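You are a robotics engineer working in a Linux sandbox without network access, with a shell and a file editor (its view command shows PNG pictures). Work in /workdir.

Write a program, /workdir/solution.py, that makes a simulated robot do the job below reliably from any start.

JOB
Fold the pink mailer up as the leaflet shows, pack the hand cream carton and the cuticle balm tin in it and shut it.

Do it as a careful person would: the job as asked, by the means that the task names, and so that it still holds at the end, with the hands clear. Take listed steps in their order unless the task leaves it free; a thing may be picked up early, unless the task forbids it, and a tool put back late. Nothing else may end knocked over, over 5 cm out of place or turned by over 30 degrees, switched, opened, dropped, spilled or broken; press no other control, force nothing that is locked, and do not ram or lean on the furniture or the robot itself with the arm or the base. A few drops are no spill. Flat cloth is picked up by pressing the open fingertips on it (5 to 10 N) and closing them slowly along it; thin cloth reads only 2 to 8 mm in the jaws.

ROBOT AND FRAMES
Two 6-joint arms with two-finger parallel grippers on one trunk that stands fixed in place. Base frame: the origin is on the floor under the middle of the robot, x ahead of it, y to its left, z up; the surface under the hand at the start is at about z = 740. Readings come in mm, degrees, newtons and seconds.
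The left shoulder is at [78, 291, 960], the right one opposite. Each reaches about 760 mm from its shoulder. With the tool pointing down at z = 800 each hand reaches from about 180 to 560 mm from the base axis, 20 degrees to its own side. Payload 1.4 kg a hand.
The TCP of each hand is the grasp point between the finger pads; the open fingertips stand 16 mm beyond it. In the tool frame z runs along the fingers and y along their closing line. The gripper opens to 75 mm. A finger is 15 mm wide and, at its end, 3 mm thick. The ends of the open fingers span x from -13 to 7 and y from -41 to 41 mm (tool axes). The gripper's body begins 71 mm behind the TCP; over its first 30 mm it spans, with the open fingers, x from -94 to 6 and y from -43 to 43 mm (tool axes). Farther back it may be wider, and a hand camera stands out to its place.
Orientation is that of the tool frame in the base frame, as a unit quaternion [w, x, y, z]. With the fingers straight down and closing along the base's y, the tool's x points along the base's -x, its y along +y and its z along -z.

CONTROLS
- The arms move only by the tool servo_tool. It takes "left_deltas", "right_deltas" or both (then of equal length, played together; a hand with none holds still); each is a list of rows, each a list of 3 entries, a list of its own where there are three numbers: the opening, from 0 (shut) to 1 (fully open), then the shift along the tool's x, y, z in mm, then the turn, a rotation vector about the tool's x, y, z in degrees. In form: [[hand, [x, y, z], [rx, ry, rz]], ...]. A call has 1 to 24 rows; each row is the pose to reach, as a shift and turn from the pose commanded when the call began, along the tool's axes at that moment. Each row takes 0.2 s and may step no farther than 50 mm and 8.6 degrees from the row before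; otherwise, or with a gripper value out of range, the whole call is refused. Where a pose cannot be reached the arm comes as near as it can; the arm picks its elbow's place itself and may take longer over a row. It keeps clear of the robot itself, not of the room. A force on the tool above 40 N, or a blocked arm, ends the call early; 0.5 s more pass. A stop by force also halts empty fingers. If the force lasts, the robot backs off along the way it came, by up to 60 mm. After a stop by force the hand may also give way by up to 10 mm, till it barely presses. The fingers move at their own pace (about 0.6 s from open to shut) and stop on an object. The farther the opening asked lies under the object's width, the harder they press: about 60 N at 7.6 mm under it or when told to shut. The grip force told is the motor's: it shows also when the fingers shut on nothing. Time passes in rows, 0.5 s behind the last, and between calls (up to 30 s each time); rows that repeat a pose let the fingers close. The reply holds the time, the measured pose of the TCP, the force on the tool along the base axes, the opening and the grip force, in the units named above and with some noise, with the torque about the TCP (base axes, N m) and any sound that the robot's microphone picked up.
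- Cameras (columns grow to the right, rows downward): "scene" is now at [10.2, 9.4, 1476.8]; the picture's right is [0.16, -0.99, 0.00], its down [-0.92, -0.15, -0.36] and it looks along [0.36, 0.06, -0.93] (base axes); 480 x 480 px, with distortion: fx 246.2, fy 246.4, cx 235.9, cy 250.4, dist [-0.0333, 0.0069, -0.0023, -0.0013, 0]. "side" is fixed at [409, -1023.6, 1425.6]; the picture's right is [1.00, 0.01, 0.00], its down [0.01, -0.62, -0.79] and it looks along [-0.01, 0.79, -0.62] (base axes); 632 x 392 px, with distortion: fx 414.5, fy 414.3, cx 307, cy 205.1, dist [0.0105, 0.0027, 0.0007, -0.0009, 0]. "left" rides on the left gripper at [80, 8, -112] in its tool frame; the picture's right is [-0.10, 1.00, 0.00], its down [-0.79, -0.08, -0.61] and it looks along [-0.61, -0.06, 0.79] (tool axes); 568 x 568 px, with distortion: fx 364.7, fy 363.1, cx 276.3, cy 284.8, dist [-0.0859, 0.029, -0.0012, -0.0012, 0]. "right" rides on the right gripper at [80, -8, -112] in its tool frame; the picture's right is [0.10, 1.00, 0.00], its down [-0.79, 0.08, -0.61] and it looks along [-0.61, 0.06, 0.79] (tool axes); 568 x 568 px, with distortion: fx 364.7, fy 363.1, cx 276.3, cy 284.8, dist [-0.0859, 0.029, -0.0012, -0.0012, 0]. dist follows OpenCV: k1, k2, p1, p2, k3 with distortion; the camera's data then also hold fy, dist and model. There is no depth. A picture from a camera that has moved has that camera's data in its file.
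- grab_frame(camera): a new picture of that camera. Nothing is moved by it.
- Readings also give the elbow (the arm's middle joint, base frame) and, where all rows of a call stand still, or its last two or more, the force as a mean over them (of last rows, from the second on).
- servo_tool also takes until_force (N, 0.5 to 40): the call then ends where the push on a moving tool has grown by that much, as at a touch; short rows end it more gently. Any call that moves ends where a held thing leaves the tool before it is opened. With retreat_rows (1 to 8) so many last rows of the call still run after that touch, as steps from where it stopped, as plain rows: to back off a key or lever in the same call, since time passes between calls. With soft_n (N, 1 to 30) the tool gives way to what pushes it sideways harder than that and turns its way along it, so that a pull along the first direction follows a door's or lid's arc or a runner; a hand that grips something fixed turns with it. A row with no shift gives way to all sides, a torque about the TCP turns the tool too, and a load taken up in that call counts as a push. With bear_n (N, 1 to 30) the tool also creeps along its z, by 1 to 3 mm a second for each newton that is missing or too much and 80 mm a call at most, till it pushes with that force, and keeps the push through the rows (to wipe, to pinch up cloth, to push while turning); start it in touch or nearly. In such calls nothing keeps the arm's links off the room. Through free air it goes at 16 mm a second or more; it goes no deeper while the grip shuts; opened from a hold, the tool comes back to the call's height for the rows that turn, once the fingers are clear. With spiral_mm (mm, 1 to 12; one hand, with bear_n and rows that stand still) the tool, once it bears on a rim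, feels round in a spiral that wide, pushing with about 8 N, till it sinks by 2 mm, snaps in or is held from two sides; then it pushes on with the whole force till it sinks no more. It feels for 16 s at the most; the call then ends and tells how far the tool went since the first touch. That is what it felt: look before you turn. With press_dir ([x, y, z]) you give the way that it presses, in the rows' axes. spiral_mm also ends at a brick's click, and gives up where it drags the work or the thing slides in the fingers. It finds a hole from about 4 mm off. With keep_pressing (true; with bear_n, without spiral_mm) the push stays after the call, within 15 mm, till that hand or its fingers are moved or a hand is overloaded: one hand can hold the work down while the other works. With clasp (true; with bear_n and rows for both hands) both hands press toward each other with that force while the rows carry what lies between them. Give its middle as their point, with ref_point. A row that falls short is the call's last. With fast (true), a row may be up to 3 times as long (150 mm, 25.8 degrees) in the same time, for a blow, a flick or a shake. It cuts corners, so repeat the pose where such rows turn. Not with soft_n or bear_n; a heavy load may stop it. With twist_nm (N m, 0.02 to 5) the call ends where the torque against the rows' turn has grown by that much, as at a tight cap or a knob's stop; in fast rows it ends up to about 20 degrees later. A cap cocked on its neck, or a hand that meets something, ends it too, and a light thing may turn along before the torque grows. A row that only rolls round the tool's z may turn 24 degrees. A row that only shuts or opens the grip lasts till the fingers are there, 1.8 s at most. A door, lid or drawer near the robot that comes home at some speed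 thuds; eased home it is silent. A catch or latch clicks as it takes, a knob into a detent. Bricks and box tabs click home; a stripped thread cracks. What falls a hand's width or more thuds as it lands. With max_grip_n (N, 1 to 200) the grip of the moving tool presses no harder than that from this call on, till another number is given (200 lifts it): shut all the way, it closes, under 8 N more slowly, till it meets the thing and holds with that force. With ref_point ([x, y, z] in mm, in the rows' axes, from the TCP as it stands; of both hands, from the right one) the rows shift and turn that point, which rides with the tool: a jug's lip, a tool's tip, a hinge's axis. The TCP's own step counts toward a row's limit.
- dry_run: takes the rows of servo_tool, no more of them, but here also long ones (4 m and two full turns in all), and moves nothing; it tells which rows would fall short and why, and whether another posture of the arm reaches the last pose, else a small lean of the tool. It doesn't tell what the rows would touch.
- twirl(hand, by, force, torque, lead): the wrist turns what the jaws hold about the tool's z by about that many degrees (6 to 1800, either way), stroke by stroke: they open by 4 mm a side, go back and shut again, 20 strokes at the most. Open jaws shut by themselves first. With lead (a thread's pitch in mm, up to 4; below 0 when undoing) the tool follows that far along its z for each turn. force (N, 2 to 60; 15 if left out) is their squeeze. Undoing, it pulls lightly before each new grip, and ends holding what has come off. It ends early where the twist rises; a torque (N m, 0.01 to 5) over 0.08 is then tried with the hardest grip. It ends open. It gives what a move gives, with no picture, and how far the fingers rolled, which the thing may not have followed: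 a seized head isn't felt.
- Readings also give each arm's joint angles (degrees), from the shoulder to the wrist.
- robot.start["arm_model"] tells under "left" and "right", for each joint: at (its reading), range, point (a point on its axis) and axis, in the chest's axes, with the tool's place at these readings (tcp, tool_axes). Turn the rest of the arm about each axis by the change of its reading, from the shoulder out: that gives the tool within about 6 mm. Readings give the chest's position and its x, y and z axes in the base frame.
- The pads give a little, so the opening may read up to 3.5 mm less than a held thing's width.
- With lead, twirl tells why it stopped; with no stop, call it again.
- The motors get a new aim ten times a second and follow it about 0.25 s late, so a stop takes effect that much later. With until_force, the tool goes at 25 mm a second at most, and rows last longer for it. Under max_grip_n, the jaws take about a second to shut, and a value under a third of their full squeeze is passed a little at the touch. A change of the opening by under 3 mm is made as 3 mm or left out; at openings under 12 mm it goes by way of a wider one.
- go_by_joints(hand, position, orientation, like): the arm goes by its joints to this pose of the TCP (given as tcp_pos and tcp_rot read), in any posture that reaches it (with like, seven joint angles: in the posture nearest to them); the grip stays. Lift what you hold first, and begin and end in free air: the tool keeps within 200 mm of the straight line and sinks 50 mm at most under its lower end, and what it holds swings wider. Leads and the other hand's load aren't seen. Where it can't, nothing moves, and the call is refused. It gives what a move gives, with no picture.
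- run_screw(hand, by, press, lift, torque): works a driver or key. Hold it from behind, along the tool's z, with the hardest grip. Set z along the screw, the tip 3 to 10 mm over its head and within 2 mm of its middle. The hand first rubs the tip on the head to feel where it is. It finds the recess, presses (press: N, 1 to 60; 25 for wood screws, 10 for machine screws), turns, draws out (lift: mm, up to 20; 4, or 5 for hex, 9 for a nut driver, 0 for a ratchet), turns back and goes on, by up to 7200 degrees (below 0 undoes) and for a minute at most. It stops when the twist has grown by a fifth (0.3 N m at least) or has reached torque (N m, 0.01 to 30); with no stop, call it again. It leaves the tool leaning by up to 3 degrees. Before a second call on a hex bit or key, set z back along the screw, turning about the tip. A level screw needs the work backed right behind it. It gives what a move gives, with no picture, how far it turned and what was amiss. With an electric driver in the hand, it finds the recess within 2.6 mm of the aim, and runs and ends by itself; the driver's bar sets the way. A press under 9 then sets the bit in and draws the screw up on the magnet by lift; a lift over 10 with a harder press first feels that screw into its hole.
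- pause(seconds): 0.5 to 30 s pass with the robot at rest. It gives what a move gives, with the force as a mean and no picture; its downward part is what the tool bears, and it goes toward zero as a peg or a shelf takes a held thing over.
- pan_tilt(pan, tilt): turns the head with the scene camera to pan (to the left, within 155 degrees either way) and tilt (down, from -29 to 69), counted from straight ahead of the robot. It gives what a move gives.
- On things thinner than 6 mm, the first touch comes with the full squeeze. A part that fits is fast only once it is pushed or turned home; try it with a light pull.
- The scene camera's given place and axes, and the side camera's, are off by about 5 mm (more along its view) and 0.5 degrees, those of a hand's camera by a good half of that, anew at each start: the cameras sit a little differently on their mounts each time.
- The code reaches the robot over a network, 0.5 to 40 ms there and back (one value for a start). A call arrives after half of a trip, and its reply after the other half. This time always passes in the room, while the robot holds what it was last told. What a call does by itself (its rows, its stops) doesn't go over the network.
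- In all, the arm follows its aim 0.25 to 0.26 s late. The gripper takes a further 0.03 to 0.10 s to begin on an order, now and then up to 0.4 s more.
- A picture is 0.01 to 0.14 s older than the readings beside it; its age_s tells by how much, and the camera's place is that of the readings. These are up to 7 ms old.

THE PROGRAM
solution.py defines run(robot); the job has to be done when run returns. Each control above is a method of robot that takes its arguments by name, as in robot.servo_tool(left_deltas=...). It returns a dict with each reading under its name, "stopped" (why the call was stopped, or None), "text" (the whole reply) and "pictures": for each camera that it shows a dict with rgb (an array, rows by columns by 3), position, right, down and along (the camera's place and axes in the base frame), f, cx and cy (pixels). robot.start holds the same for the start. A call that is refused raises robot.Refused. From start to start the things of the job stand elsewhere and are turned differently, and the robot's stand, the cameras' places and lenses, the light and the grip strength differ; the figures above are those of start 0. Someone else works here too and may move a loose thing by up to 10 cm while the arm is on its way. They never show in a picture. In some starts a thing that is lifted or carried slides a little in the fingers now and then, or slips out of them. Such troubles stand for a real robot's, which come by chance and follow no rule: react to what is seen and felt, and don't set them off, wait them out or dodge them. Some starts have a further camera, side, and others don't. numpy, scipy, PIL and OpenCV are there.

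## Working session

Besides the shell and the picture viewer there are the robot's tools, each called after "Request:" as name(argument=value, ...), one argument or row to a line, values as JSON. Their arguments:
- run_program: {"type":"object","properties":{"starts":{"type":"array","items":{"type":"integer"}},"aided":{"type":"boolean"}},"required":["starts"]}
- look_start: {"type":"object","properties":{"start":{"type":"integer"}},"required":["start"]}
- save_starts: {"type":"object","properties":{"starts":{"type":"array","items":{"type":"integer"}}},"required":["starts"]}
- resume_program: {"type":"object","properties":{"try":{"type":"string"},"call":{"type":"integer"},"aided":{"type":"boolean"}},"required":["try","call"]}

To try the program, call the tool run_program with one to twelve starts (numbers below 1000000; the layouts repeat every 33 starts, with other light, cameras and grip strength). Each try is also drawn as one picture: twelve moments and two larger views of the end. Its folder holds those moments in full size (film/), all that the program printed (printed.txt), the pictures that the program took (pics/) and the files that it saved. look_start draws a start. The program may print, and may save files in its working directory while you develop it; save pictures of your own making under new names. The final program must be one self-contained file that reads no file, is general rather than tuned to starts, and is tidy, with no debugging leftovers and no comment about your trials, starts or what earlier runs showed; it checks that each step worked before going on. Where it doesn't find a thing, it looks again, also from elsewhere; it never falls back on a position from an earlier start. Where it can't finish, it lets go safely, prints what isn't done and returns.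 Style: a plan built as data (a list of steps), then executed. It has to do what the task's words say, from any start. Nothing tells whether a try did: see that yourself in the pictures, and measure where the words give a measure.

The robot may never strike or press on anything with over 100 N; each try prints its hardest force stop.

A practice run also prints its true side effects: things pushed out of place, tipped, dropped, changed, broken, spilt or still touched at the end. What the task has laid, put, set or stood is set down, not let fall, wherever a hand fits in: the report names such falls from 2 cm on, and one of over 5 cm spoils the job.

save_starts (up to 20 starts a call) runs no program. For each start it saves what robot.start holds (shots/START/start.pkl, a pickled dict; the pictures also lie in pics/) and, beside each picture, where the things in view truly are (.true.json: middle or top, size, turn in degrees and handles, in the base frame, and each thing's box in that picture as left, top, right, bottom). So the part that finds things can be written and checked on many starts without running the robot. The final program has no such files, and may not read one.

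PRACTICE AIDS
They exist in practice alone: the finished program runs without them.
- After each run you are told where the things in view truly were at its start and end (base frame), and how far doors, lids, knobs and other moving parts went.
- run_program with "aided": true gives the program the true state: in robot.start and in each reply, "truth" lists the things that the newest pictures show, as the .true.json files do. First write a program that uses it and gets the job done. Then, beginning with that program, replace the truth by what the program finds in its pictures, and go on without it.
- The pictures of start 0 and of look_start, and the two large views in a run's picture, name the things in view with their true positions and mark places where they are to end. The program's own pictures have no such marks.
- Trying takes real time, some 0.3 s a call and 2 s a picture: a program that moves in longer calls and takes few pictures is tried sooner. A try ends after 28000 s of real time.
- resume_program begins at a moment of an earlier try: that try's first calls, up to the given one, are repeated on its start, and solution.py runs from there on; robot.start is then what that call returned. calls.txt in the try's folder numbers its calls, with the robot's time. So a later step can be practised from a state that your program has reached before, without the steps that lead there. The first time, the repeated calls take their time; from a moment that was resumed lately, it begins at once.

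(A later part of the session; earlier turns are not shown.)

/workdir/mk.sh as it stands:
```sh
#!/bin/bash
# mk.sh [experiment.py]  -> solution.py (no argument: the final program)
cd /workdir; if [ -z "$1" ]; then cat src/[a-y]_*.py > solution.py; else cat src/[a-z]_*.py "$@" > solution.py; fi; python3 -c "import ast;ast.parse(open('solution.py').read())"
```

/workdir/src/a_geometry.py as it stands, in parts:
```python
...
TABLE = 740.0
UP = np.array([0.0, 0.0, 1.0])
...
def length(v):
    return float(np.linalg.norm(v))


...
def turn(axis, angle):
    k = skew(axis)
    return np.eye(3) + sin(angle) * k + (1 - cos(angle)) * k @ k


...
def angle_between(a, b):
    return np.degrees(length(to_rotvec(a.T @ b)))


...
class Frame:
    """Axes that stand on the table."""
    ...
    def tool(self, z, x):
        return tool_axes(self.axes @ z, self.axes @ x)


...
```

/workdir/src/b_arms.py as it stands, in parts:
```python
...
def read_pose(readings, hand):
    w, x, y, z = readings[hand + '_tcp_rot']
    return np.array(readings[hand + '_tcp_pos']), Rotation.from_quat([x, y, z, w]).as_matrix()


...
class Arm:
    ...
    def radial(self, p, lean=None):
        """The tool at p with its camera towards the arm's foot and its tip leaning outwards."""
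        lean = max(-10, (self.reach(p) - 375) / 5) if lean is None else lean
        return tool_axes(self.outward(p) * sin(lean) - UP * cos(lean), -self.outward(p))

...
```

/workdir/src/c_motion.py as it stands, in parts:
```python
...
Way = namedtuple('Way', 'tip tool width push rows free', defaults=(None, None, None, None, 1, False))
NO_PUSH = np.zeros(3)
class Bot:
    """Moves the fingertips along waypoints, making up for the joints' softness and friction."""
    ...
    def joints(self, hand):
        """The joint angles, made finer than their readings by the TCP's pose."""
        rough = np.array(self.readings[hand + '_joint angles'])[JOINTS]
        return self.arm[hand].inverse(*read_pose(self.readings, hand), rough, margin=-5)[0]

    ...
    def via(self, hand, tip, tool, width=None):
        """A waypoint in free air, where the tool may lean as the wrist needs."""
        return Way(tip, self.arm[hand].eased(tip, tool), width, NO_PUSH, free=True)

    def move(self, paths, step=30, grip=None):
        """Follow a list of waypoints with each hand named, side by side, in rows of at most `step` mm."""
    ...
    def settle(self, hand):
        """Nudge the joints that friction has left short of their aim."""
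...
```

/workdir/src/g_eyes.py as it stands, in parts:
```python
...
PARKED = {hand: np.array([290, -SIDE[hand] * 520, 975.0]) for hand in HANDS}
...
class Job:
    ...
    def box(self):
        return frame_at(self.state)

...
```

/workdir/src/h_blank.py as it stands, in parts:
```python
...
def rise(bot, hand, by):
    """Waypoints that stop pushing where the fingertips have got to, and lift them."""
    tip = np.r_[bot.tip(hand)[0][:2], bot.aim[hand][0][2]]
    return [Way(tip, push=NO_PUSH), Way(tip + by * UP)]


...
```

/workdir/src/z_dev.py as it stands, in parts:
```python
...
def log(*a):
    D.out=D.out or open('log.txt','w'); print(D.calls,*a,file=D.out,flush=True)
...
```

```bash
cd /workdir && cat src/f_*.py src/j_*.py src/k_*.py
```

```text
# ================================================================================================ bench and things

Thing = namedtuple('Thing', 'name outline height width mark u')      # u is where it goes in the box
CARTON = Thing('hand cream carton', np.array(mirrored([(45, -18), (45, 18)])), 20, 36, 'teal', -33)
TIN = Thing('cuticle balm tin', 24.5 * np.array([heading(a)[:2] for a in range(0, 360, 15)]), 18, 49, 'gold', 25)


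def search_thing(view, bench, thing, pose, radius, floor=0):
    """The pose within `radius` at which the view shows the thing best, and how well (1 at best)."""
    mark = getattr(view, thing.mark)
    evidence = np.maximum(view.pale, mark)
    evidence = np.float32(np.where(view.lit, 2 * evidence - 1, mark))
    top, at = TABLE + floor + thing.height, view.place[0]
    for radius, cell, turns in ((radius, 3, range(0, 180, 10)), (9, 1, range(-9, 10))):
        half, margin = int(radius / cell), int(85 / cell)
        x, y = (np.indices((2 * (half + margin) + 1,) * 2) - half - margin) * cell + pose[:2, None, None]
        points = np.stack([x, y, np.full(x.shape, top)], -1)
        pixels, on_bench = view.project(points), bench.room(points[margin:-margin, margin:-margin]) > 0
        seen, marked, found = sample(evidence, pixels, 0), sample(mark, pixels, 0), []
        parallax = (at[:2] - pose[:2]) * thing.height / (at[2] - TABLE - floor)
        for yaw in pose[2] + np.array(turns if thing is CARTON else [0]):
            corners = thing.outline @ turn(UP, yaw)[:2, :2].T
            hull = cv2.convexHull(np.int32((np.r_[corners, corners + parallax][:, ::-1] / cell + margin) * 16))
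            inside = cv2.fillConvexPoly(np.zeros((2 * margin + 1,) * 2, np.uint8), hull, 255, cv2.LINE_AA, 4) / 255
            ring = cv2.dilate(inside, cv2.getStructuringElement(cv2.MORPH_ELLIPSE, (18 // cell + 1,) * 2)) - inside
            shape = cv2.matchTemplate(seen, np.float32(inside / inside.sum() - ring / ring.sum()) / 2, cv2.TM_CCORR)
            colour = cv2.matchTemplate(marked, np.float32(inside / inside.sum()), cv2.TM_CCORR)
            _, score, _, (column, row) = cv2.minMaxLoc(shape * np.clip(colour / .04, 0, 1) * on_bench)
            found.append((score, np.r_[pose[:2] + cell * np.array([row - half, column - half]), yaw]))
        score, pose = max(found, key=lambda f: f[0])
    return pose, score


def read_map(chart, points, outside):
    return sample(chart, to_cells(points).reshape(-1, *np.shape(points)[-2:-1] or [1], 2), outside).squeeze()


class Bench:
    """The bench top as the scene camera shows it: where it ends and where something else stands on it."""

    def __init__(self, view, state):
        card = view.from_above(view.card) > .5
        wood = view.from_above(view.wood) > .5
        _, parts = cv2.connectedComponents(cv2.morphologyEx(np.uint8(wood | card), cv2.MORPH_OPEN, np.ones((5, 5))))
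        bare = parts == np.bincount(parts[outline_map(view, state) > 0], minlength=2)[1:].argmax() + 1
        wood = cv2.morphologyEx(np.uint8(bare & wood), cv2.MORPH_OPEN, np.ones((5, 5)))
        top = cv2.fillConvexPoly(np.zeros(MAP_SIZE, np.uint8), cv2.convexHull(cv2.findNonZero(wood)), 1)
        free = cv2.morphologyEx(np.uint8(bare), cv2.MORPH_CLOSE, np.ones((23, 23))) & top
        taken = cv2.morphologyEx(top & ~free, cv2.MORPH_OPEN, np.ones((13, 13)))
        self.room_map = CELL * cv2.distanceTransform(free, cv2.DIST_L2, 5)
        self.gap_map = CELL * cv2.distanceTransform(1 - taken, cv2.DIST_L2, 5)
        self.edge = MAP_CORNER[0] + CELL * top[:, int(to_cells([0, 0])[0])].argmax()

    def room(self, points):
        """How far these points lie inside the bare part of the top."""
        return read_map(self.room_map, points, 0)

    def gap(self, points):
        """How far these points lie from whatever else stands on the top."""
        return read_map(self.gap_map, points, 999)


# ========================================================================================================= packing

def tilted(direction, tilt):
    """The tool with its jaws across that direction and its tip leading along it."""
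    return tool_axes(heading(direction) * sin(tilt) - UP * cos(tilt), -heading(direction))


def can_stand(arm, point, tool):
    """Whether the hand can come down on that point, and go up from it."""
    return all(q is not None and q[3] < 85 and abs(q[5]) < 112
               for q in (arm.solve(point + z * UP, tool) for z in (7, 45)))


def hand_for(pose):
    return 'left' if pose[1] > 0 else 'right'


Grasp = namedtuple('Grasp', 'direction tilt short')     # short is how far before the thing's middle it is taken


def grasps(job, thing, tilts, shorts=(0,)):
    """The ways in which the nearer hand can take the thing."""
    pose = job.things[thing.name]
    arm, point = job.bot.arm[hand_for(pose)], frame_at(pose).origin
    outward = bearing(arm.outward(point))
    directions = (pose[2], pose[2] + 180) if thing is CARTON else outward + np.array([0, -45, 45, -90, 90])
    directions = sorted(directions, key=lambda direction: abs(wrap(direction - outward)))
    return (Grasp(direction, tilt, short) for short, tilt, direction in product(shorts, tilts, directions)
            if can_stand(arm, point - short * heading(direction), tilted(direction, tilt)))


def from_work(job, points):
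    """How far points lie from the way that the mailer's middle has yet to go."""
    way = np.r_[np.linspace(job.box.point(*MIDDLE)[:2], [job.depth, 0], 12), [[job.depth + 105, 0]]]
    return np.linalg.norm(np.asarray(points)[..., None, :2] - way, axis=-1).min(-1)


def packed(job, thing):
    """Whether the thing lies in the box, clear of where the wings and the tuck flap go."""
    if thing.name not in job.things:
        return False
    frame = frame_at(job.things[thing.name])
    u, v, _ = np.transpose([job.box.local(frame.point(*corner, 0)) for corner in thing.outline])
    return side_locked(job, 'left') and np.abs(u).max() < 78 and v.min() > -50 and v.max() < 58


def ready(job, thing):
    """Whether the thing lies out of the way, where it can be taken as the box needs it."""
    return thing.name in job.things and (packed(job, thing) or (
        from_work(job, job.things[thing.name]) > 325 and any(grasps(job, thing, [PACK_TILT]))))


def sight_thing(job, hand, thing, tool, short=0):
    """Hover over the thing and take its pose from the hand's camera."""
    pose = job.things.pop(thing.name)
    point = frame_at(pose).origin - short * unit(tool[:, 2] * [1, 1, 0])
    job.bot.move({hand: [job.bot.via(hand, point + 130 * UP, tool, 75), Way(point + 45 * UP, tool)]})
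    seen, score = search_thing(job.view(hand), job.bench, thing, pose, 120)
    if score < .4:
        raise Trouble(f'the {thing.name} is not where it was seen')
    job.things[thing.name] = seen
    if length(seen[:2] - pose[:2]) > 22:
        raise Trouble(f'the {thing.name} has been moved')
    return seen


def pick(job, thing, direction, tilt, short):
    """Feel for the table beside the thing and take it by its sides; gives the fingertips' height over its underside."""
    bot, hand = job.bot, hand_for(job.things[thing.name])
    pose = sight_thing(job, hand, thing, tilted(direction, tilt), short)
    if thing is CARTON:
        direction += wrap(2 * (pose[2] - direction)) / 2
    point, tool = frame_at(pose).origin - short * heading(direction), tilted(direction, tilt)
    for z in (32, 14):
        bot.move({hand: [Way(point + z * UP, tool, min(75, thing.width + 26), rows=2)]})
        bot.settle(hand)
    bot.move({hand: [Way(point + 2 * UP, push=-2.5 * UP), Way(rows=2)]})
    touch = bot.tip(hand)[0][2] - TABLE
    bot.move({hand: [Way(point + (touch + 3) * UP, push=NO_PUSH), Way(width=0, rows=6)]}, grip=25)
    if not 15 < bot.opening(hand) < thing.width + 4:
        raise Trouble(f'the grip missed the {thing.name}')
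    del job.things[thing.name]
    bot.carrying = True
    return hand, bot.tip(hand)[0][2] - TABLE - touch + 4


def set_down(job, hand, thing, point, spare):
    """Lower the thing till it stands, with the fingertips at that point, and let it go."""
    bot = job.bot
    bot.move({hand: [Way(point + 12 * UP)]}, step=20)
    bot.settle(hand)
    bot.move({hand: [Way(point, push=-2 * UP, rows=3), Way()]})
    bot.carrying = False
    bot.move({hand: [Way(width=thing.width + spare, push=NO_PUSH, rows=3), Way(point + 32 * UP)]}, step=25)


def waiting_place(job, thing, tilt):
    """A bare spot out of the way, and a direction, in which the thing can be set down and taken again."""
    hand = hand_for(job.things[thing.name])
    arm, points = job.bot.arm[hand], map_points()[::5, ::5].reshape(-1, 3)
    others = [pose[:2] for name, pose in job.things.items() if name != thing.name] + [np.zeros(2)]
    points = points[(job.bench.room(points) > 65) & (job.bench.gap(points) > 130) & (from_work(job, points) > 360)
                    & (np.linalg.norm(points[:, None, :2] - others, axis=2).min(1) > 140)]
    for point in sorted(points, key=lambda p: length(p[:2] - [390, -SIDE[hand] * 400]))[:30]:
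        for direction in bearing(arm.outward(point)) + np.array([0, -45, 45, -90, 90]):
            if all(can_stand(arm, point, tilted(direction, t)) for t in (tilt, PACK_TILT)):
                return point, direction
    raise Trouble(f'there is no place for the {thing.name}')


def turn_carton(job, thing):
    """Push one end of a carton that lies too far off and crosswise, so that it turns to point at the arm."""
    bot, hand = job.bot, hand_for(job.things[thing.name])
    arm, point = bot.arm[hand], frame_at(job.things[thing.name]).origin
    outward = bearing(arm.outward(point))
    tool = next((tilted(outward, tilt) for tilt in (35, 45, 53, 10, -20)
                 if arm.solve(point + 48 * heading(outward) + 11 * UP, tilted(outward, tilt)) is not None), None)
    if tool is None or thing is not CARTON:
        raise Trouble(f'the {thing.name} is out of reach')
    pose = sight_thing(job, hand, thing, tool)
    askew = wrap(2 * (pose[2] - outward)) / 2
    pivot, last = frame_at(pose).origin - 40 * heading(outward + askew), askew - np.sign(askew) * 38
    path = [pivot + turn(UP, outward + angle) @ [72, np.sign(askew) * gap, 11]
            for angle, gap in ((askew, 45), (askew, 21), ((askew + last) / 2, 21), (last, 21), (last, 35))]
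    bot.move({hand: [Way(path[0] + 30 * UP, tool, 0, rows=3), Way(path[0] + 4 * UP)]})
    bot.settle(hand)
    bot.move({hand: [Way(p) for p in path[1:]] + [Way(path[-1] + 40 * UP), bot.via(hand, point + 130 * UP, tool)]}, step=12)


def put_aside(job, thing):
    """Move the thing out of the mailer's way, to where it can be taken later."""
    if thing.name not in job.things:
        return seek_things(job)
    grasp = next(grasps(job, thing, (20, 35, 5, 45, -10, -25, 50), (0, 28) if thing is CARTON else (0,)), None)
    if grasp is None:
        turn_carton(job, thing)
        return seek_things(job)
    point, direction = waiting_place(job, thing, grasp.tilt)
    hand, z = pick(job, thing, *grasp)
    bot, tool, tip = job.bot, tilted(direction, grasp.tilt), point - grasp.short * heading(direction) + z * UP
    bot.move({hand: [Way(bot.aim[hand][0] + 15 * UP), Way(tip + 15 * UP, tool, free=True)]}, step=20)
    set_down(job, hand, thing, tip, 20)
    job.things[thing.name] = np.r_[point[:2], direction]
    bot.move({hand: [bot.via(hand, point + 130 * UP, tool)]})


def seek_things(job):
    job.park()
    job.find_things([job.view('scene')])


def pack(job, thing):
    """Take the thing over the wall and set it on the box's floor."""
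    bot, box = job.bot, job.box
    hand, z = pick(job, thing, *next(grasps(job, thing, [PACK_TILT])))
    k, (tip, tool), along = SIDE[hand], bot.aim[hand], job.state[2] + 90
    bot.move({hand: [Way(tip + 35 * UP), Way(box.point(k * 175, -60, z + 90), tilted(along, PACK_TILT), free=True),
                     Way(box.point(thing.u, -35, z + 82)), Way(box.point(thing.u, 2, z + 75))]})
    bot.settle(hand)
    set_down(job, hand, thing, box.point(thing.u, 2, z + CARD), 8)
    bot.move({hand: [Way(box.point(thing.u, -45, 115))]}, step=25)
    pose, score = search_thing(job.view(hand), job.bench, thing, np.r_[box.point(thing.u, 2, 0)[:2], along], 40, CARD)
    if score > .3:
        job.things[thing.name] = pose


# ========================================================================================================= the lid

def hold_thing(job, hand):
    """Pin the box down by the packed thing that lies nearer to the hand."""
    bot, k = job.bot, SIDE[hand]
    thing = max((CARTON, TIN), key=lambda thing: k * job.box.local(frame_at(job.things[thing.name]).origin)[0])
    u, v, _ = job.box.local(frame_at(job.things[thing.name]).origin)
    tool = job.box.tool([-k * .08, .85, -1], [0, -1, 0])
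    bot.move({hand: [bot.via(hand, job.box.point(u + k * 20, -80, 120), tool)]})
    job.refine(hand)
    box, z = job.box, CARD + thing.height
    bot.move({hand: [Way(box.point(u, -65, 105), tool, 0, rows=3), Way(box.point(u, v - 17, z + 35))]
              + press(box.point(u, v + 2, z + 5), tool, 20)[1:]})


def fold_wing(job, hand):
    """Break a wing's crease in a pinch, which spares the lid's; then push it well past square and hold it there."""
    bot, name = job.bot, f'{hand} wing'
    hold_thing(job, OTHER[hand])
    wing = Swing(job, hand, name, (SIDE[hand] * 82, TUCK - LID + 50), WING_LEAN)

    def pinch(angle, radius, width, rows=1):
        tip, out = wing.hinge + radius * wing.ray(angle) + (4 + max(0, radius - 25) * .6) * UP, wing.ray(max(angle, 12))
        return Way(tip, bot.arm[hand].eased(tip, tool_axes(-out - UP, out)), width, rows=rows)

    first = job.angle(name)
    job.expect({name: 95})
    if first < 20:
        bot.move({hand: [pinch(12, 110, 45)._replace(free=True), pinch(5, 70, 45), pinch(0, 22, 45),
                         pinch(5, 22, 0, 4)]}, grip=25)
        bot.move({hand: [pinch(angle, 22, 0) for angle in (25, 45, 62)] + [Way(rows=3)]}, step=20)
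        bot.move({hand: [Way(width=50, rows=3), pinch(45, 90, 50)]})
    bot.move({hand: [wing.behind(20, 100)._replace(free=True), wing.behind(-5, 75), wing.behind(0, 46)]})
    bot.move({hand: wing.round(42, 160)}, step=20)
    bot.wait(8)
    bot.move({hand: wing.back(42, 160) + [wing.behind(45, 100), job.lookout(hand)]}, step=20)
    bot.move({OTHER[hand]: let_up(bot, OTHER[hand], 110)})


def hold_ridge(job, hand):
    """Pin the box down by the ridge of a side wall, outside the lid's way."""
    bot, k, tool = job.bot, SIDE[hand], job.box.tool([-.6 * SIDE[hand], .3, -1], [0, -1, 0])
    bot.move({hand: [bot.via(hand, job.box.point(k * 125, -32, 120), tool)]})
    job.refine(hand)
    bot.move({hand: [Way(job.box.point(k * 100, -14, 88), tool, 0, rows=3)]})
    bot.settle(hand)
    bot.move({hand: press(job.box.point(k * 91, -10, 67), tool, 20)[1:]})


def on_tuck(job, lid, tuck, u, along, off=0):
    """A point `off` outside the tuck flap's middle plane, `along` from its crease; and the flap's inward normal."""
    flap = panel_frames(changed(job.state, {'lid': lid, 'tuck': tuck}))['tuck']
    return flap.point(u, TUCK + along, CARD / 2 - off), flap.vector(0, 0, 1)


def over_lid(job, hand, back, side):
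    """The tool with its jaws fore and aft, leaning back towards the robot and out to the hand's side."""
    k = SIDE[hand]
    return job.box.tool([-k * sin(side), cos(side) * sin(back), -cos(side) * cos(back)], [k, 0, 0])


def fold_tuck(job, hand):
    """Bend the tuck flap forwards in a pinch, then push it past square with the outer finger and hold it there."""
    bot, u, lid, first = job.bot, SIDE[hand] * 10, job.angle('lid'), job.angle('tuck')
    hold_ridge(job, OTHER[hand])

    def pinch(angle, along, width, rows=1):
        tool = over_lid(job, hand, lid + angle, np.interp(lid + angle, [16, 60], [40, 25]))
        return Way(on_tuck(job, lid, angle, u, along)[0], tool, width, rows=rows)

    def bear(lid, angle, back, side, width, moments):
        """The outer fingertip on the flap, with these moments (N mm) about the lid's crease and the flap's."""
        tip, *turned = (on_tuck(job, lid + a, angle + b, u, 36, 2)[0] for a, b in ((0, 0), (1, 0), (0, 1)))
        tool, push = over_lid(job, hand, back, side), np.linalg.lstsq(np.degrees(turned - tip), moments, rcond=1e-3)[0]
        return Way(tip - across(tool, job.box.vector(0, cos(back), sin(back))) * (width / 2 + 1.5), tool, width, push)

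    start = pinch(first + 10, 100, 60)
    bot.move({hand: [bot.via(hand, start.tip + job.box.vector(9 * u, -80, -10), start.tool, 60), start,
                     pinch(first + 5, 70, 60), pinch(first, 32, 60), pinch(first, 32, 0, 5)]}, grip=25)
    job.expect({'tuck': 68, 'lid': lid})
    bot.move({hand: [pinch(angle, 32, 0) for angle in np.linspace(first, 80, 5)[1:]] + [Way(rows=10)]}, step=20)
    bot.move({hand: [bear(lid, 84, 78, 25, 12, (100, 150)), bear(lid, 90, 72, 22, 24, (100, 180))]}, step=10)
    bot.move({hand: [bear(lid + 2, 100, 60, 15, 36, (100, 200)), bear(lid + 5, 113, 50, 15, 36, (120, 240))]}, step=15)
    bot.wait(5)
    tip = bot.aim[hand][0]
    bot.move({hand: [Way(tip + job.box.vector(0, -5, 25), push=NO_PUSH), Way(tip + job.box.vector(0, -30, 50)),
                     Way(tip + job.box.vector(3 * u, -30, 100)), job.lookout(hand)]})
    bot.move({OTHER[hand]: let_up(bot, OTHER[hand], 70)})


def shut_lid(job, hand):
    """Draw the lid down with the back finger while the front finger steers the tuck flap in, and press it home."""
    bot, k, lid, tuck = job.bot, SIDE[hand], job.angle('lid'), job.angle('tuck')
    hold_ridge(job, OTHER[hand])

    def hook(angle, back, moment=0, width=72, off=2, up=0):
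        """The back finger on the lid, just behind the tuck flap's crease."""
        apex, inward = on_tuck(job, angle, 0, -k * 20, 0, off)
        slope = max(angle, back)
        tip = apex + job.box.vector(0, 21 * sin(slope) - width / 2 * cos(back), up - 21 * cos(slope) - width / 2 * sin(back))
        return Way(tip, over_lid(job, hand, back, 25), width, inward * moment / (LID - 21))

    def vee(angle, flap, along, lid_moment, flap_moment):
        """The back finger on the lid and the front finger on the tuck flap."""
        (top, down), (face, inward) = on_tuck(job, angle, 0, -k * 20, -22, 2), on_tuck(job, angle, flap, -k * 20, along, 2)
        u, on_face = job.box.vector(1, 0, 0), flap_moment / along
        on_top = max(0, lid_moment - on_face * (along + LID * cos(flap))) / (LID - 22)
        tool = tool_axes(np.cross(unit(top - face), u) * cos(15) - k * u * sin(15), k * u)
        return Way((top + face) / 2, tool, length(top - face), on_top * down + on_face * inward)

    above = hook(lid, 20, off=14, up=65)
    bot.move({hand: [bot.via(hand, above.tip + job.box.vector(k * 90, -70, 0), above.tool, 72),
                     bot.via(hand, above.tip, above.tool), hook(lid, 14, off=10)]})
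    bot.settle(hand)
    job.expect({'lid': 90, 'tuck': 90})
    bot.move({hand: [hook(*row) for row in ((8, 14, 350), (20, 12, 450), (33, 8, 350, 66), (45, 2, 250, 60))
                     if row[0] > lid] + [hook(55, -2, 200, 58)]}, step=15)
    bot.move({hand: [vee(55, tuck + 12, 38, 200, 110), vee(55, 98, 35, 200, 160), vee(56, 112, 33, 200, 190), Way(rows=3),
                     vee(64, 112, 32, 210, 190), vee(73, 110, 31, 230, 190), Way(rows=2), vee(74, 100, 20, 230, 100),
                     hook(74, 16, 230, 36), hook(74, 12, 230, 62), hook(82, 14, 300, 62), hook(91, 16, 800, 62)]}, step=15)
    bot.wait(8)
    bot.move({hand: [hook(90, 16, 0, 62), hook(90, 16, 0, 62, up=70)]})
    bot.move({OTHER[hand]: let_up(bot, OTHER[hand], 70)})
    bot.wait(5)
```

```bash
cd /workdir && cat runs/069_start28/log.txt | cut -c1-260 | tail -30; grep -h "blocked" runs/06*/log.txt | cut -c1-250 | head -20
```

```text
0 [ 781.   372.2 -214.5]
379 resumed /workdir/runs/068_start28/s0379_781.0_372.2_-214.5.gz
379 STEP roll the left side in t=781
381    >  [428.5   3.4 268.3] front=83 tuck=24 LI=25 RFE=87 RBE=92 RO=50 RI=22 | r[154 -45 161] d[-0.2  3.1  5.4] w74
383    >  [428.5   3.4 268.3] front=83 back=82 tuck=24 LFE=86 LI=25 RFE=87 RBE=92 RO=50 RI=22 | r[ 65 -43 122] d[-1.6  3.2  6.3] w74
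385    >  [428.5   3.4 268.3] front=83 back=82 tuck=24 LFE=86 LI=25 RFE=87 RBE=92 RO=50 RI=22 | r[ 36 -45 108] d[-1   3.2  4.9] w74
386   refine right [ 2.1 -0.2  0.4] err [ 1.3 -0.9  0.4]
388    >  [428.5   3.4 268.3] front=83 back=82 LFE=86 LBE=87 LO=50 RFE=87 RBE=92 RO=50 | r[-5 -2 39] d[ 4.3 -3.1  2 ] w0
390    >  [428.5   3.4 268.3] front=83 back=82 LFE=86 LBE=87 LO=50 LI=25 RFE=87 RBE=92 RO=50 | r[-7 -1 27] d[ 3.7 -3.4  1.2] w0
392    >  [428.5   3.4 268.3] front=83 back=82 LFE=86 LBE=87 LO=50 LI=25 RFE=87 RBE=92 RO=50 | r[-9  2 28] d[ 2.9 -2.7  1.2] w0
394    >  [428.5   3.4 268.3] front=83 back=82 LFE=86 LBE=87 LO=50 LI=25 RFE=87 RBE=92 RO=50 | r[-9  3  7] d[-23.8  23.4  38 ] w0
395   !! ['stopped in row 2 (right hand): the arm was blocked (hand on something outside); the commanded pose is now the measured one']
396    >  [428.5   3.4 268.3] front=83 back=82 LFE=86 LBE=87 LO=50 LI=25 RFE=87 RBE=92 RO=50 | r[-15   7  14] d[-0  0 -0] w0
396 PRINT roll the left side in: stopped in row 2 (right hand): the arm was blocked (hand on something outside); the commanded pose is now the measured one
398    >  [428.5   3.4 268.3] front=83 back=82 LFE=86 LBE=87 LO=50 LI=25 RFE=87 RBE=92 RO=50 | r[-11   2  10] d[ 4.2 -5.2 -5.7] w0
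400    >  [428.5   3.4 268.3] front=83 back=82 LFE=86 LBE=87 LO=50 RFE=87 RBE=92 RO=50 RI=22 | r[ 12 -21  43] d[  0.8  -2.3 -12.5] w0
402    >  [428.5   3.4 268.3] front=83 back=82 tuck=24 LFE=86 LBE=87 RFE=87 RBE=92 RO=50 RI=22 | r[ 11 -18 122] d[  2.6  -3.9 -19.6] w0
404    >  [428.5   3.4 268.3] front=83 back=82 tuck=24 LI=25 RFE=87 RBE=92 RO=50 RI=22 | r[119 -26 157] d[  0.4  -3.7 -14.6] w32
406    >  [428.5   3.4 268.3] tuck=24 LFE=86 LO=50 LI=25 RFE=87 RBE=92 RO=50 RI=22 | r[207 -50 190] d[-0.6 -3.9 -9.8] w64
408    >  [428.5   3.4 268.3] LFE=86 LBE=87 LO=50 LI=25 RFE=87 RBE=92 RO=50 RI=22 |
411   look 0.9s  [428.5   3.4 268.3] err[-0.3  0.2  0. ] front~83 back~82 tuck~25 LFE=86(+3) LBE=87 LO=50 LI=25 RFE=87(+3) RBE=92 RO=50 RI=22
411 PRINT Stopped: could not roll the left side in. Not done: roll the left side in; roll the right side in; pack the hand cream carton; pack the cuticle balm tin; fold the left wing; fold the right wing; fold the tuck flap; shut the lid.
413    >  [428.5   3.4 268.3] LFE=86 LBE=87 LO=50 LI=25 RFE=87 RBE=92 RO=50 RI=22 |
415    >  [428.5   3.4 268.3] LFE=86 LBE=87 LO=50 LI=25 RFE=87 RBE=92 RO=50 RI=22 |
417    >  [428.5   3.4 268.3] LI=25 RI=22 |
419    >  [428.5   3.4 268.3] LI=25 RI=22 |
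419 END
432   !! ['stopped in row 10 (left hand): the arm was blocked (hand on something outside); the commanded pose is now the measured one']
432 PRINT roll the left side in: stopped in row 10 (left hand): the arm was blocked (hand on something outside); the commanded pose is now the measured one
459   !! ['stopped in row 7 (left hand): the arm was blocked; the commanded pose is now the measured one']
459 PRINT roll the left side in: stopped in row 7 (left hand): the arm was blocked; the commanded pose is now the measured one
484   !! ['stopped in row 7 (left hand): the arm was blocked (hand on something outside); the commanded pose is now the measured one']
484 PRINT roll the left side in: stopped in row 7 (left hand): the arm was blocked (hand on something outside); the commanded pose is now the measured one
363   !! ['stopped in row 7 (left hand): the arm was blocked; the commanded pose is now the measured one']
363 PRINT roll the left side in: stopped in row 7 (left hand): the arm was blocked; the commanded pose is now the measured one
388   !! ['stopped in row 10 (left hand): the arm was blocked (hand on something outside); the commanded pose is now the measured one']
388 PRINT roll the left side in: stopped in row 10 (left hand): the arm was blocked (hand on something outside); the commanded pose is now the measured one
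414   !! ['stopped in row 10 (left hand): the arm was blocked (hand on something outside); the commanded pose is now the measured one']
414 PRINT roll the left side in: stopped in row 10 (left hand): the arm was blocked (hand on something outside); the commanded pose is now the measured one
442   !! ['stopped in row 7 (left hand): the arm was blocked (hand on something outside); the commanded pose is now the measured one']
442 PRINT roll the left side in: stopped in row 7 (left hand): the arm was blocked (hand on something outside); the commanded pose is now the measured one
365   !! ['stopped in row 3 (right hand): the arm was blocked; the commanded pose is now the measured one']
365 PRINT roll the left side in: stopped in row 3 (right hand): the arm was blocked; the commanded pose is now the measured one
422   !! ['stopped in row 7 (left hand): the arm was blocked (hand on something outside); the commanded pose is now the measured one']
422 PRINT roll the left side in: stopped in row 7 (left hand): the arm was blocked (hand on something outside); the commanded pose is now the measured one
446   !! ['stopped in row 10 (left hand): the arm was blocked (hand on something outside); the commanded pose is now the measured one']
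446 PRINT roll the left side in: stopped in row 10 (left hand): the arm was blocked (hand on something outside); the commanded pose is now the measured one
```

```bash
cd /workdir && cat > e2.py <<'E'
def run(robot):
    bot=Bot(robot); hand='right'
    p=np.array([400,-330,TABLE]); box=Frame(p,turn(UP,270)); tool=box.tool([-.58,.6,-1],[0,-1,0])
    bot.move({'left':[bot.via('left',PARKED['left'],bot.arm['left'].radial(PARKED['left'],10))],hand:[bot.via(hand,p+120*UP,tool,0)]})
    def test(name,calls):
        bot.move({hand:[Way(p+28*UP,tool,0,NO_PUSH)]}); bot.settle(hand)
        out=[]
        try:
            for c in calls:
                a=bot.sent[hand][0]; m=read_pose(bot.readings,hand)[0]
                try: bot.move({hand:c})
                finally: out.append(f'{length(bot.sent[hand][0]-a):.0f}/{length(read_pose(bot.readings,hand)[0]-m):.0f}/{length(bot.sent[hand][0]-read_pose(bot.readings,hand)[0]):.0f}')
            log(name,'ok',out,bot.readings['right_wrist_force'])
        except Trouble as e: log(name,'STOP',str(e)[:40],out)
        bot.move({hand:rise(bot,hand,30)})
    land=[Way(p+6*UP,rows=2),Way(p,rows=2)]
    for f in (12,20):
        test(f'one {f}',[land+[Way(push=-f*UP)]])
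        test(f'one+still {f}',[land+[Way(push=-f*UP),Way(rows=4)]])
        test(f'two {f}',[land,[Way(push=-f*UP)]])
        test(f'two+still {f}',[land,[Way(push=-f*UP),Way(rows=4)]])
        test(f'slow {f}',[land,[Way(push=-f*UP,rows=12)]])
        for n in (2,3,4,6):
            test(f'steps {n} {f}',[land]+[[Way(push=-f*UP*k/n)] for k in range(1,n+1)])
E
./mk.sh e2.py; cat runs/069_start28/calls.txt | sed -n '390,397p' | cut -c1-400
```

```text
390 788.5 s grab_frame
391 789.3 s servo_tool
392 789.3 s grab_frame
393 791.1 s servo_tool
394 791.1 s grab_frame
395 792.5 s servo_tool
396 792.6 s grab_frame
397 793.8 s servo_tool
```

Request:
run_program(
  starts=[28],
)

```text
start 28: the program ran to its end; ended at 152 s after 142 calls; force stops 0; side effects: none; picture: runs/070_start28/film.png
truly, at the start (base frame, mm): pink mailer middle [454.0, 17.0, 741.0], turned -60.0 degrees; hand cream carton middle [680.0, 358.0, 750.0], turned -60.0 degrees; pink mailer inside top [458.0, 19.0, 743.0], turned -60.0 degrees; cuticle balm tin middle [566.0, -309.0, 749.0], turned -163.0 degrees; pink mailer front wall middle [378.0, -27.0, 741.0], turned to 0.0 degrees (shut 90.0, open 0.0); pink mailer right front ear middle [437.0, -126.0, 741.0], turned to -0.0 degrees (shut 90.0, open 0.0); pink mailer left front ear middle [322.0, 73.0, 741.0], turned to -0.0 degrees (shut 90.0, open 0.0); pink mailer right outer wall middle [517.0, -91.0, 741.0], turned to -0.0 degrees (shut 90.0, open 0.0); pink mailer right wall top middle [534.0, -121.0, 741.0], turned to 0.0 degrees (shut 90.0, open 0.0); pink mailer left outer wall middle [392.0, 125.0, 741.0], turned to -0.0 degrees (shut 90.0, open 0.0); pink mailer left inner wall middle [357.0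, 185.0, 741.0], turned to 0.0 degrees (shut 90.0, open 0.0); pink mailer right inner wall middle [551.0, -151.0, 741.0], turned to 0.0 degrees (shut 90.0, open 0.0); pink mailer left wall top middle [374.0, 156.0, 741.0], turned to 0.0 degrees (shut 90.0, open 0.0); pink mailer back wall middle [530.0, 61.0, 741.0], turned to -0.0 degrees (shut 90.0, open 0.0); pink mailer right back ear middle [587.0, -39.0, 741.0], turned to 0.0 degrees (shut 90.0, open 0.0); pink mailer left back ear middle [472.0, 160.0, 741.0], turned to 0.0 degrees (shut 90.0, open 0.0)
truly, at the end (base frame, mm): pink mailer middle [454.0, 17.0, 741.0], turned -60.0 degrees; hand cream carton middle [680.0, 358.0, 750.0], turned -60.0 degrees; pink mailer inside top [458.0, 19.0, 743.0], turned -60.0 degrees; cuticle balm tin middle [566.0, -309.0, 749.0], turned -163.0 degrees; pink mailer right front ear middle [437.0, -126.0, 741.0], turned to -0.0 degrees (shut 90.0, open 0.0); pink mailer right inner wall middle [551.0, -151.0, 741.0], turned to 0.0 degrees (shut 90.0, open 0.0); pink mailer right wall top middle [534.0, -121.0, 741.0], turned to 0.0 degrees (shut 90.0, open 0.0); pink mailer right outer wall middle [517.0, -91.0, 741.0], turned to -0.0 degrees (shut 90.0, open 0.0); pink mailer front wall middle [378.0, -27.0, 741.0], turned to 0.0 degrees (shut 90.0, open 0.0); pink mailer right back ear middle [587.0, -39.0, 741.0], turned to 0.0 degrees (shut 90.0, open 0.0); pink mailer left front ear middle [322.0, 73.0, 741.0], turned to -0.0 degrees (shut 90.0, open 0.0); pink mailer back wall middle [530.0, 61.0, 741.0], turned to -0.0 degrees (shut 90.0, open 0.0); pink mailer left inner wall middle [357.0, 185.0, 741.0], turned to 0.0 degrees (shut 90.0, open 0.0); pink mailer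 right lid wing middle [658.0, 13.0, 741.0], turned to 0.0 degrees (shut 90.0, open 0.0); pink mailer left wall top middle [374.0, 156.0, 741.0], turned to 0.0 degrees (shut 90.0, open 0.0)
truly, parts that move: pink mailer front wall turns from 90 (shut) to 0 (open) degrees: 0 at the start, 0 to 0 on the way, 0 at the end; pink mailer right front ear turns from 90 (shut) to 0 (open) degrees: -0 at the start, -0 to -0 on the way, -0 at the end; pink mailer left front ear turns from 90 (shut) to 0 (open) degrees: -0 at the start, -0 to -0 on the way, -0 at the end; pink mailer right outer wall turns from 90 (shut) to 0 (open) degrees: -0 at the start, -0 to -0 on the way, -0 at the end; pink mailer right wall top turns from 90 (shut) to 0 (open) degrees: 0 at the start, 0 to 0 on the way, 0 at the end; pink mailer left outer wall turns from 90 (shut) to 0 (open) degrees: -0 at the start, -0 to -0 on the way, -0 at the end; pink mailer left inner wall turns from 90 (shut) to 0 (open) degrees: 0 at the start, 0 to 0 on the way, 0 at the end; pink mailer right inner wall turns from 90 (shut) to 0 (open) degrees: 0 at the start, 0 to 0 on the way, 0 at the end
```

```bash
cd /workdir && cut -c1-200 runs/070_start28/log.txt
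```

```text
7 one 12 ok ['81/23/56'] [-1.1, -0.9, 21.7]
13 one+still 12 ok ['73/22/55'] [-1.3, -2.3, 20.5]
20 two 12 ok ['37/18/17', '44/5/55'] [-2.0, -1.5, 18.4]
26 two+still 12 ok ['32/17/16', '44/5/54'] [-2.5, -2.7, 20.3]
34 slow 12 ok ['35/18/16', '46/5/56'] [-0.8, -0.2, 18.5]
40 steps 2 12 ok ['28/18/16', '23/3/35', '21/2/54'] [-2.1, -0.5, 19.3]
48 steps 3 12 ok ['28/18/16', '16/2/29', '14/2/41', '14/1/54'] [-1.5, -2.0, 20.5]
56 steps 4 12 ok ['31/18/16', '13/1/26', '11/1/35', '11/1/45', '11/1/54'] [-1.3, -2.1, 19.5]
69 steps 6 12 ok ['40/18/16', '10/1/23', '8/1/30', '7/1/36', '7/0/43', '7/1/49', '7/1/56'] [-1.5, -3.7, 19.3]
73 one 20 ok ['91/24/80'] [-1.3, -1.8, 26.0]
80 one+still 20 ok ['93/25/78'] [-0.7, -3.6, 27.6]
88 two 20 ok ['29/18/15', '73/7/80'] [-2.0, 0.3, 22.9]
94 two+still 20 ok ['29/18/16', '72/8/78'] [-0.1, -1.9, 24.4]
102 slow 20 ok ['38/20/15', '74/8/77'] [-1.0, -3.0, 26.4]
109 steps 2 20 ok ['35/18/17', '37/4/49', '35/5/78'] [-0.6, -2.5, 25.7]
119 steps 3 20 ok ['36/18/16', '26/3/36', '23/3/57', '23/3/77'] [-1.8, -1.6, 27.0]
129 steps 4 20 ok ['39/18/17', '20/2/33', '18/2/49', '18/2/65', '17/2/80'] [-1.2, -2.1, 28.2]
141 steps 6 20 ok ['36/18/17', '14/2/28', '12/1/38', '12/1/49', '12/1/60', '12/2/70', '12/1/80'] [1.0, -1.4, 23.7]
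```

```bash
cd /workdir && cat > e2.py <<'E'
def run(robot):
    bot=Bot(robot); hand='right'
    p=np.array([430,9,TABLE+4]); box=Frame(p,turn(UP,270)); tool=box.tool([-.58,.6,-1],[0,-1,0])
    bot.move({'left':[bot.via('left',PARKED['left'],bot.arm['left'].radial(PARKED['left'],10))],hand:[bot.via(hand,p+120*UP,tool,0)]})
    def test(name,calls):
        bot.move({hand:[Way(p+28*UP,tool,0,NO_PUSH)]}); bot.settle(hand)
        out=[]
        try:
            for c in calls:
                a=bot.sent[hand][0]; m=read_pose(bot.readings,hand)[0]
                try: bot.move({hand:c})
                finally: out.append(f'{length(bot.sent[hand][0]-a):.0f}/{length(read_pose(bot.readings,hand)[0]-m):.0f}/{length(bot.sent[hand][0]-read_pose(bot.readings,hand)[0]):.0f}/{angle_between(bot.sent[hand][1],read_pose(bot.readings,hand)[1]):.0f}')
            log(name,'ok',out,bot.readings['right_wrist_force'],bot.sent_q[hand]-bot.joints(hand))
        except Trouble as e: log(name,'STOP',str(e)[:40],out)
        bot.move({hand:rise(bot,hand,30)})
    land=[Way(p+6*UP,rows=2),Way(p,rows=2)]
    for f in (12,18):
        test(f'one {f}',[land+[Way(push=-f*UP)]])
        test(f'one+still {f}',[land+[Way(push=-f*UP),Way(rows=4)]])
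        test(f'two {f}',[land,[Way(push=-f*UP)]])
        test(f'two+still {f}',[land,[Way(push=-f*UP),Way(rows=4)]])
        test(f'slow {f}',[land,[Way(push=-f*UP,rows=12)]])
        for n in (2,3,4,6):
            test(f'steps {n} {f}',[land]+[[Way(push=-f*UP*k/n)] for k in range(1,n+1)])
E
./mk.sh e2.py
```

```text
(no output)
```

Request:
run_program(
  starts=[28],
)

```text
start 28: the program ran to its end; ended at 156 s after 147 calls; force stops 1, the hardest at 40 N; side effects: none; picture: runs/071_start28/film.png
truly, at the start (base frame, mm): pink mailer middle [454.0, 17.0, 741.0], turned -60.0 degrees; hand cream carton middle [680.0, 358.0, 750.0], turned -60.0 degrees; pink mailer inside top [458.0, 19.0, 743.0], turned -60.0 degrees; cuticle balm tin middle [566.0, -309.0, 749.0], turned -163.0 degrees; pink mailer front wall middle [378.0, -27.0, 741.0], turned to 0.0 degrees (shut 90.0, open 0.0); pink mailer right front ear middle [437.0, -126.0, 741.0], turned to -0.0 degrees (shut 90.0, open 0.0); pink mailer left front ear middle [322.0, 73.0, 741.0], turned to -0.0 degrees (shut 90.0, open 0.0); pink mailer right outer wall middle [517.0, -91.0, 741.0], turned to -0.0 degrees (shut 90.0, open 0.0); pink mailer right wall top middle [534.0, -121.0, 741.0], turned to 0.0 degrees (shut 90.0, open 0.0); pink mailer left outer wall middle [392.0, 125.0, 741.0], turned to -0.0 degrees (shut 90.0, open 0.0); pink mailer left inner wall middle [357.0, 185.0, 741.0], turned to 0.0 degrees (shut 90.0, open 0.0); pink mailer right inner wall middle [551.0, -151.0, 741.0], turned to 0.0 degrees (shut 90.0, open 0.0); pink mailer left wall top middle [374.0, 156.0, 741.0], turned to 0.0 degrees (shut 90.0, open 0.0); pink mailer back wall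 middle [530.0, 61.0, 741.0], turned to -0.0 degrees (shut 90.0, open 0.0); pink mailer right back ear middle [587.0, -39.0, 741.0], turned to 0.0 degrees (shut 90.0, open 0.0); pink mailer left back ear middle [472.0, 160.0, 741.0], turned to 0.0 degrees (shut 90.0, open 0.0)
truly, at the end (base frame, mm): pink mailer middle [523.0, 92.0, 742.0], turned -60.0 degrees; hand cream carton middle [680.0, 358.0, 750.0], turned -60.0 degrees; pink mailer inside top [527.0, 94.0, 743.0], turned -60.0 degrees; cuticle balm tin middle [566.0, -309.0, 749.0], turned -163.0 degrees; pink mailer front wall middle [448.0, 47.0, 742.0], turned to -0.1 degrees (shut 90.0, open 0.0); pink mailer right front ear middle [506.0, -51.0, 742.0], turned to 0.2 degrees (shut 90.0, open 0.0); pink mailer right outer wall middle [586.0, -17.0, 742.0], turned to 0.0 degrees (shut 90.0, open 0.0); pink mailer left front ear middle [391.0, 147.0, 742.0], turned to 0.0 degrees (shut 90.0, open 0.0); pink mailer right wall top middle [604.0, -47.0, 742.0], turned to 0.0 degrees (shut 90.0, open 0.0); pink mailer right inner wall middle [621.0, -76.0, 742.0], turned to 0.0 degrees (shut 90.0, open 0.0); pink mailer left outer wall middle [461.0, 200.0, 742.0], turned to 0.0 degrees (shut 90.0, open 0.0); pink mailer back wall middle [600.0, 136.0, 742.0], turned to 0.0 degrees (shut 90.0, open 0.0); pink mailer right back ear middle [656.0, 36.0, 742.0], turned to 0.0 degrees (shut 90.0, open 0.0); pink mailer left wall top middle [443.0, 230.0, 742.0], turned to 0.0 degrees (shut 90.0, open 0.0); pink mailer left inner wall middle [426.0, 259.0, 742.0], turned to -0.0 degrees (shut 90.0, open 0.0); pink mailer left back ear middle [541.0, 234.0, 742.0], turned to 0.0 degrees (shut 90.0, open 0.0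)
truly, parts that move: pink mailer front wall turns from 90 (shut) to 0 (open) degrees: 0 at the start, -0.1 to 0 on the way, -0.1 at the end; pink mailer right front ear turns from 90 (shut) to 0 (open) degrees: -0 at the start, -0 to 0.3 on the way, 0.2 at the end; pink mailer left front ear turns from 90 (shut) to 0 (open) degrees: -0 at the start, -0 to -0 on the way, 0 at the end; pink mailer right outer wall turns from 90 (shut) to 0 (open) degrees: -0 at the start, -0 to -0 on the way, 0 at the end; pink mailer right wall top turns from 90 (shut) to 0 (open) degrees: 0 at the start, 0 to 0 on the way, 0 at the end; pink mailer left outer wall turns from 90 (shut) to 0 (open) degrees: -0 at the start, -0 to -0 on the way, 0 at the end; pink mailer left inner wall turns from 90 (shut) to 0 (open) degrees: 0 at the start, 0 to 0 on the way, -0 at the end; pink mailer right inner wall turns from 90 (shut) to 0 (open) degrees: 0 at the start, 0 to 0 on the way, 0 at the end
```

```bash
cd /workdir && cut -c1-200 runs/071_start28/log.txt
```

```text
7 one 12 ok ['113/16/114/19'] [0.1, -1.0, 16.9] [ 0.1  6.3  3.1  9.3  3.6 -2.2]
14 one+still 12 ok ['120/17/115/19'] [-2.1, -3.1, 17.5] [-0.1  6.2  3.   9.8  3.2 -1.9]
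22 two 12 ok ['28/13/28/4', '95/7/114/19'] [-0.9, -1.3, 18.1] [ 0.1  6.1  3.1  9.7  4.  -2.4]
30 two+still 12 ok ['27/13/28/3', '95/7/114/19'] [-1.6, -3.1, 19.5] [ 0.1  6.   3.3  9.4  4.  -2.1]
38 slow 12 ok ['28/13/29/4', '95/7/115/20'] [-0.8, -0.8, 17.2] [-0.1  6.   3.  10.3  4.  -2.1]
47 steps 2 12 ok ['35/14/27/3', '52/3/75/12', '46/4/116/20'] [1.1, -0.2, 15.0] [ 0.2  6.   3.2 10.2  3.5 -2.1]
54 steps 3 12 ok ['40/13/28/4', '34/2/60/10', '31/3/88/15', '30/3/115/20'] [-1.8, -1.5, 16.3] [-0.3  6.2  2.8 10.4  3.8 -2.4]
62 steps 4 12 ok ['30/12/28/3', '26/2/52/8', '23/1/73/12', '23/2/93/16', '23/2/114/19'] [-2.4, -1.3, 19.5] [-0.1  6.1  2.9  9.9  4.2 -1.9]
72 steps 6 12 ok ['39/13/28/3', '19/1/45/7', '16/2/59/9', '15/2/73/12', '15/2/87/14', '15/2/100/17', '15/3/114/19'] [-2.7, -3.3, 19.5] [ 0.1  6.1  3.   9.9  3.7 -2.1]
76 one 18 ok ['170/21/150/26'] [-1.7, 0.0, 23.3] [ 0.3  8.1  3.5 14.3  5.2 -2.7]
82   !! ['stopped in row 13 (right hand): the arm was blocked (hand on something outside); the commanded pose is now the measured one']
82 one+still 18 STOP stopped in row 13 (right hand): the arm  ['14/13/0/0']
90 two 18 ok ['56/16/19/1', '139/16/136/23'] [-0.5, -0.2, 28.9] [-0.1  7.6  3.8 10.8  6.7 -3.2]
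98 two+still 18 ok ['59/16/19/1', '139/16/135/23'] [0.6, -1.2, 28.0] [-0.3  8.   3.7 10.2  5.7 -3.3]
106 slow 18 ok ['57/14/20/1', '139/17/133/22'] [-2.9, -4.4, 28.8] [ 0.2  8.1  3.8  9.4  5.2 -2.9]
113   !! ['stopped in row 3 (right hand): the force on the tool passed its limit at 40 N (the readings are from after the stop); the commanded pose is now the measured one']
113 steps 2 18 STOP stopped in row 3 (right hand): the force ['22/4/0/0']
123 steps 3 18 ok ['46/14/21/1', '51/3/65/9', '46/4/105/17', '45/8/141/24'] [-0.2, -0.5, 25.9] [ 0.1  8.1  3.9 11.4  5.  -2.7]
133 steps 4 18 ok ['42/15/21/0', '38/2/53/7', '34/2/84/12', '34/3/114/18', '33/9/137/23'] [-3.8, -3.4, 27.8] [ 0.3  7.9  4.  10.4  5.5 -2.8]
146 steps 6 18 ok ['45/13/20/0', '29/2/43/5', '23/2/64/9', '23/2/84/13', '23/2/104/16', '22/3/123/20', '22/5/140/24'] [-1.4, -0.8, 26.2] [ 0.1  8.2  3.8 11.   5.8 -2.8]
```

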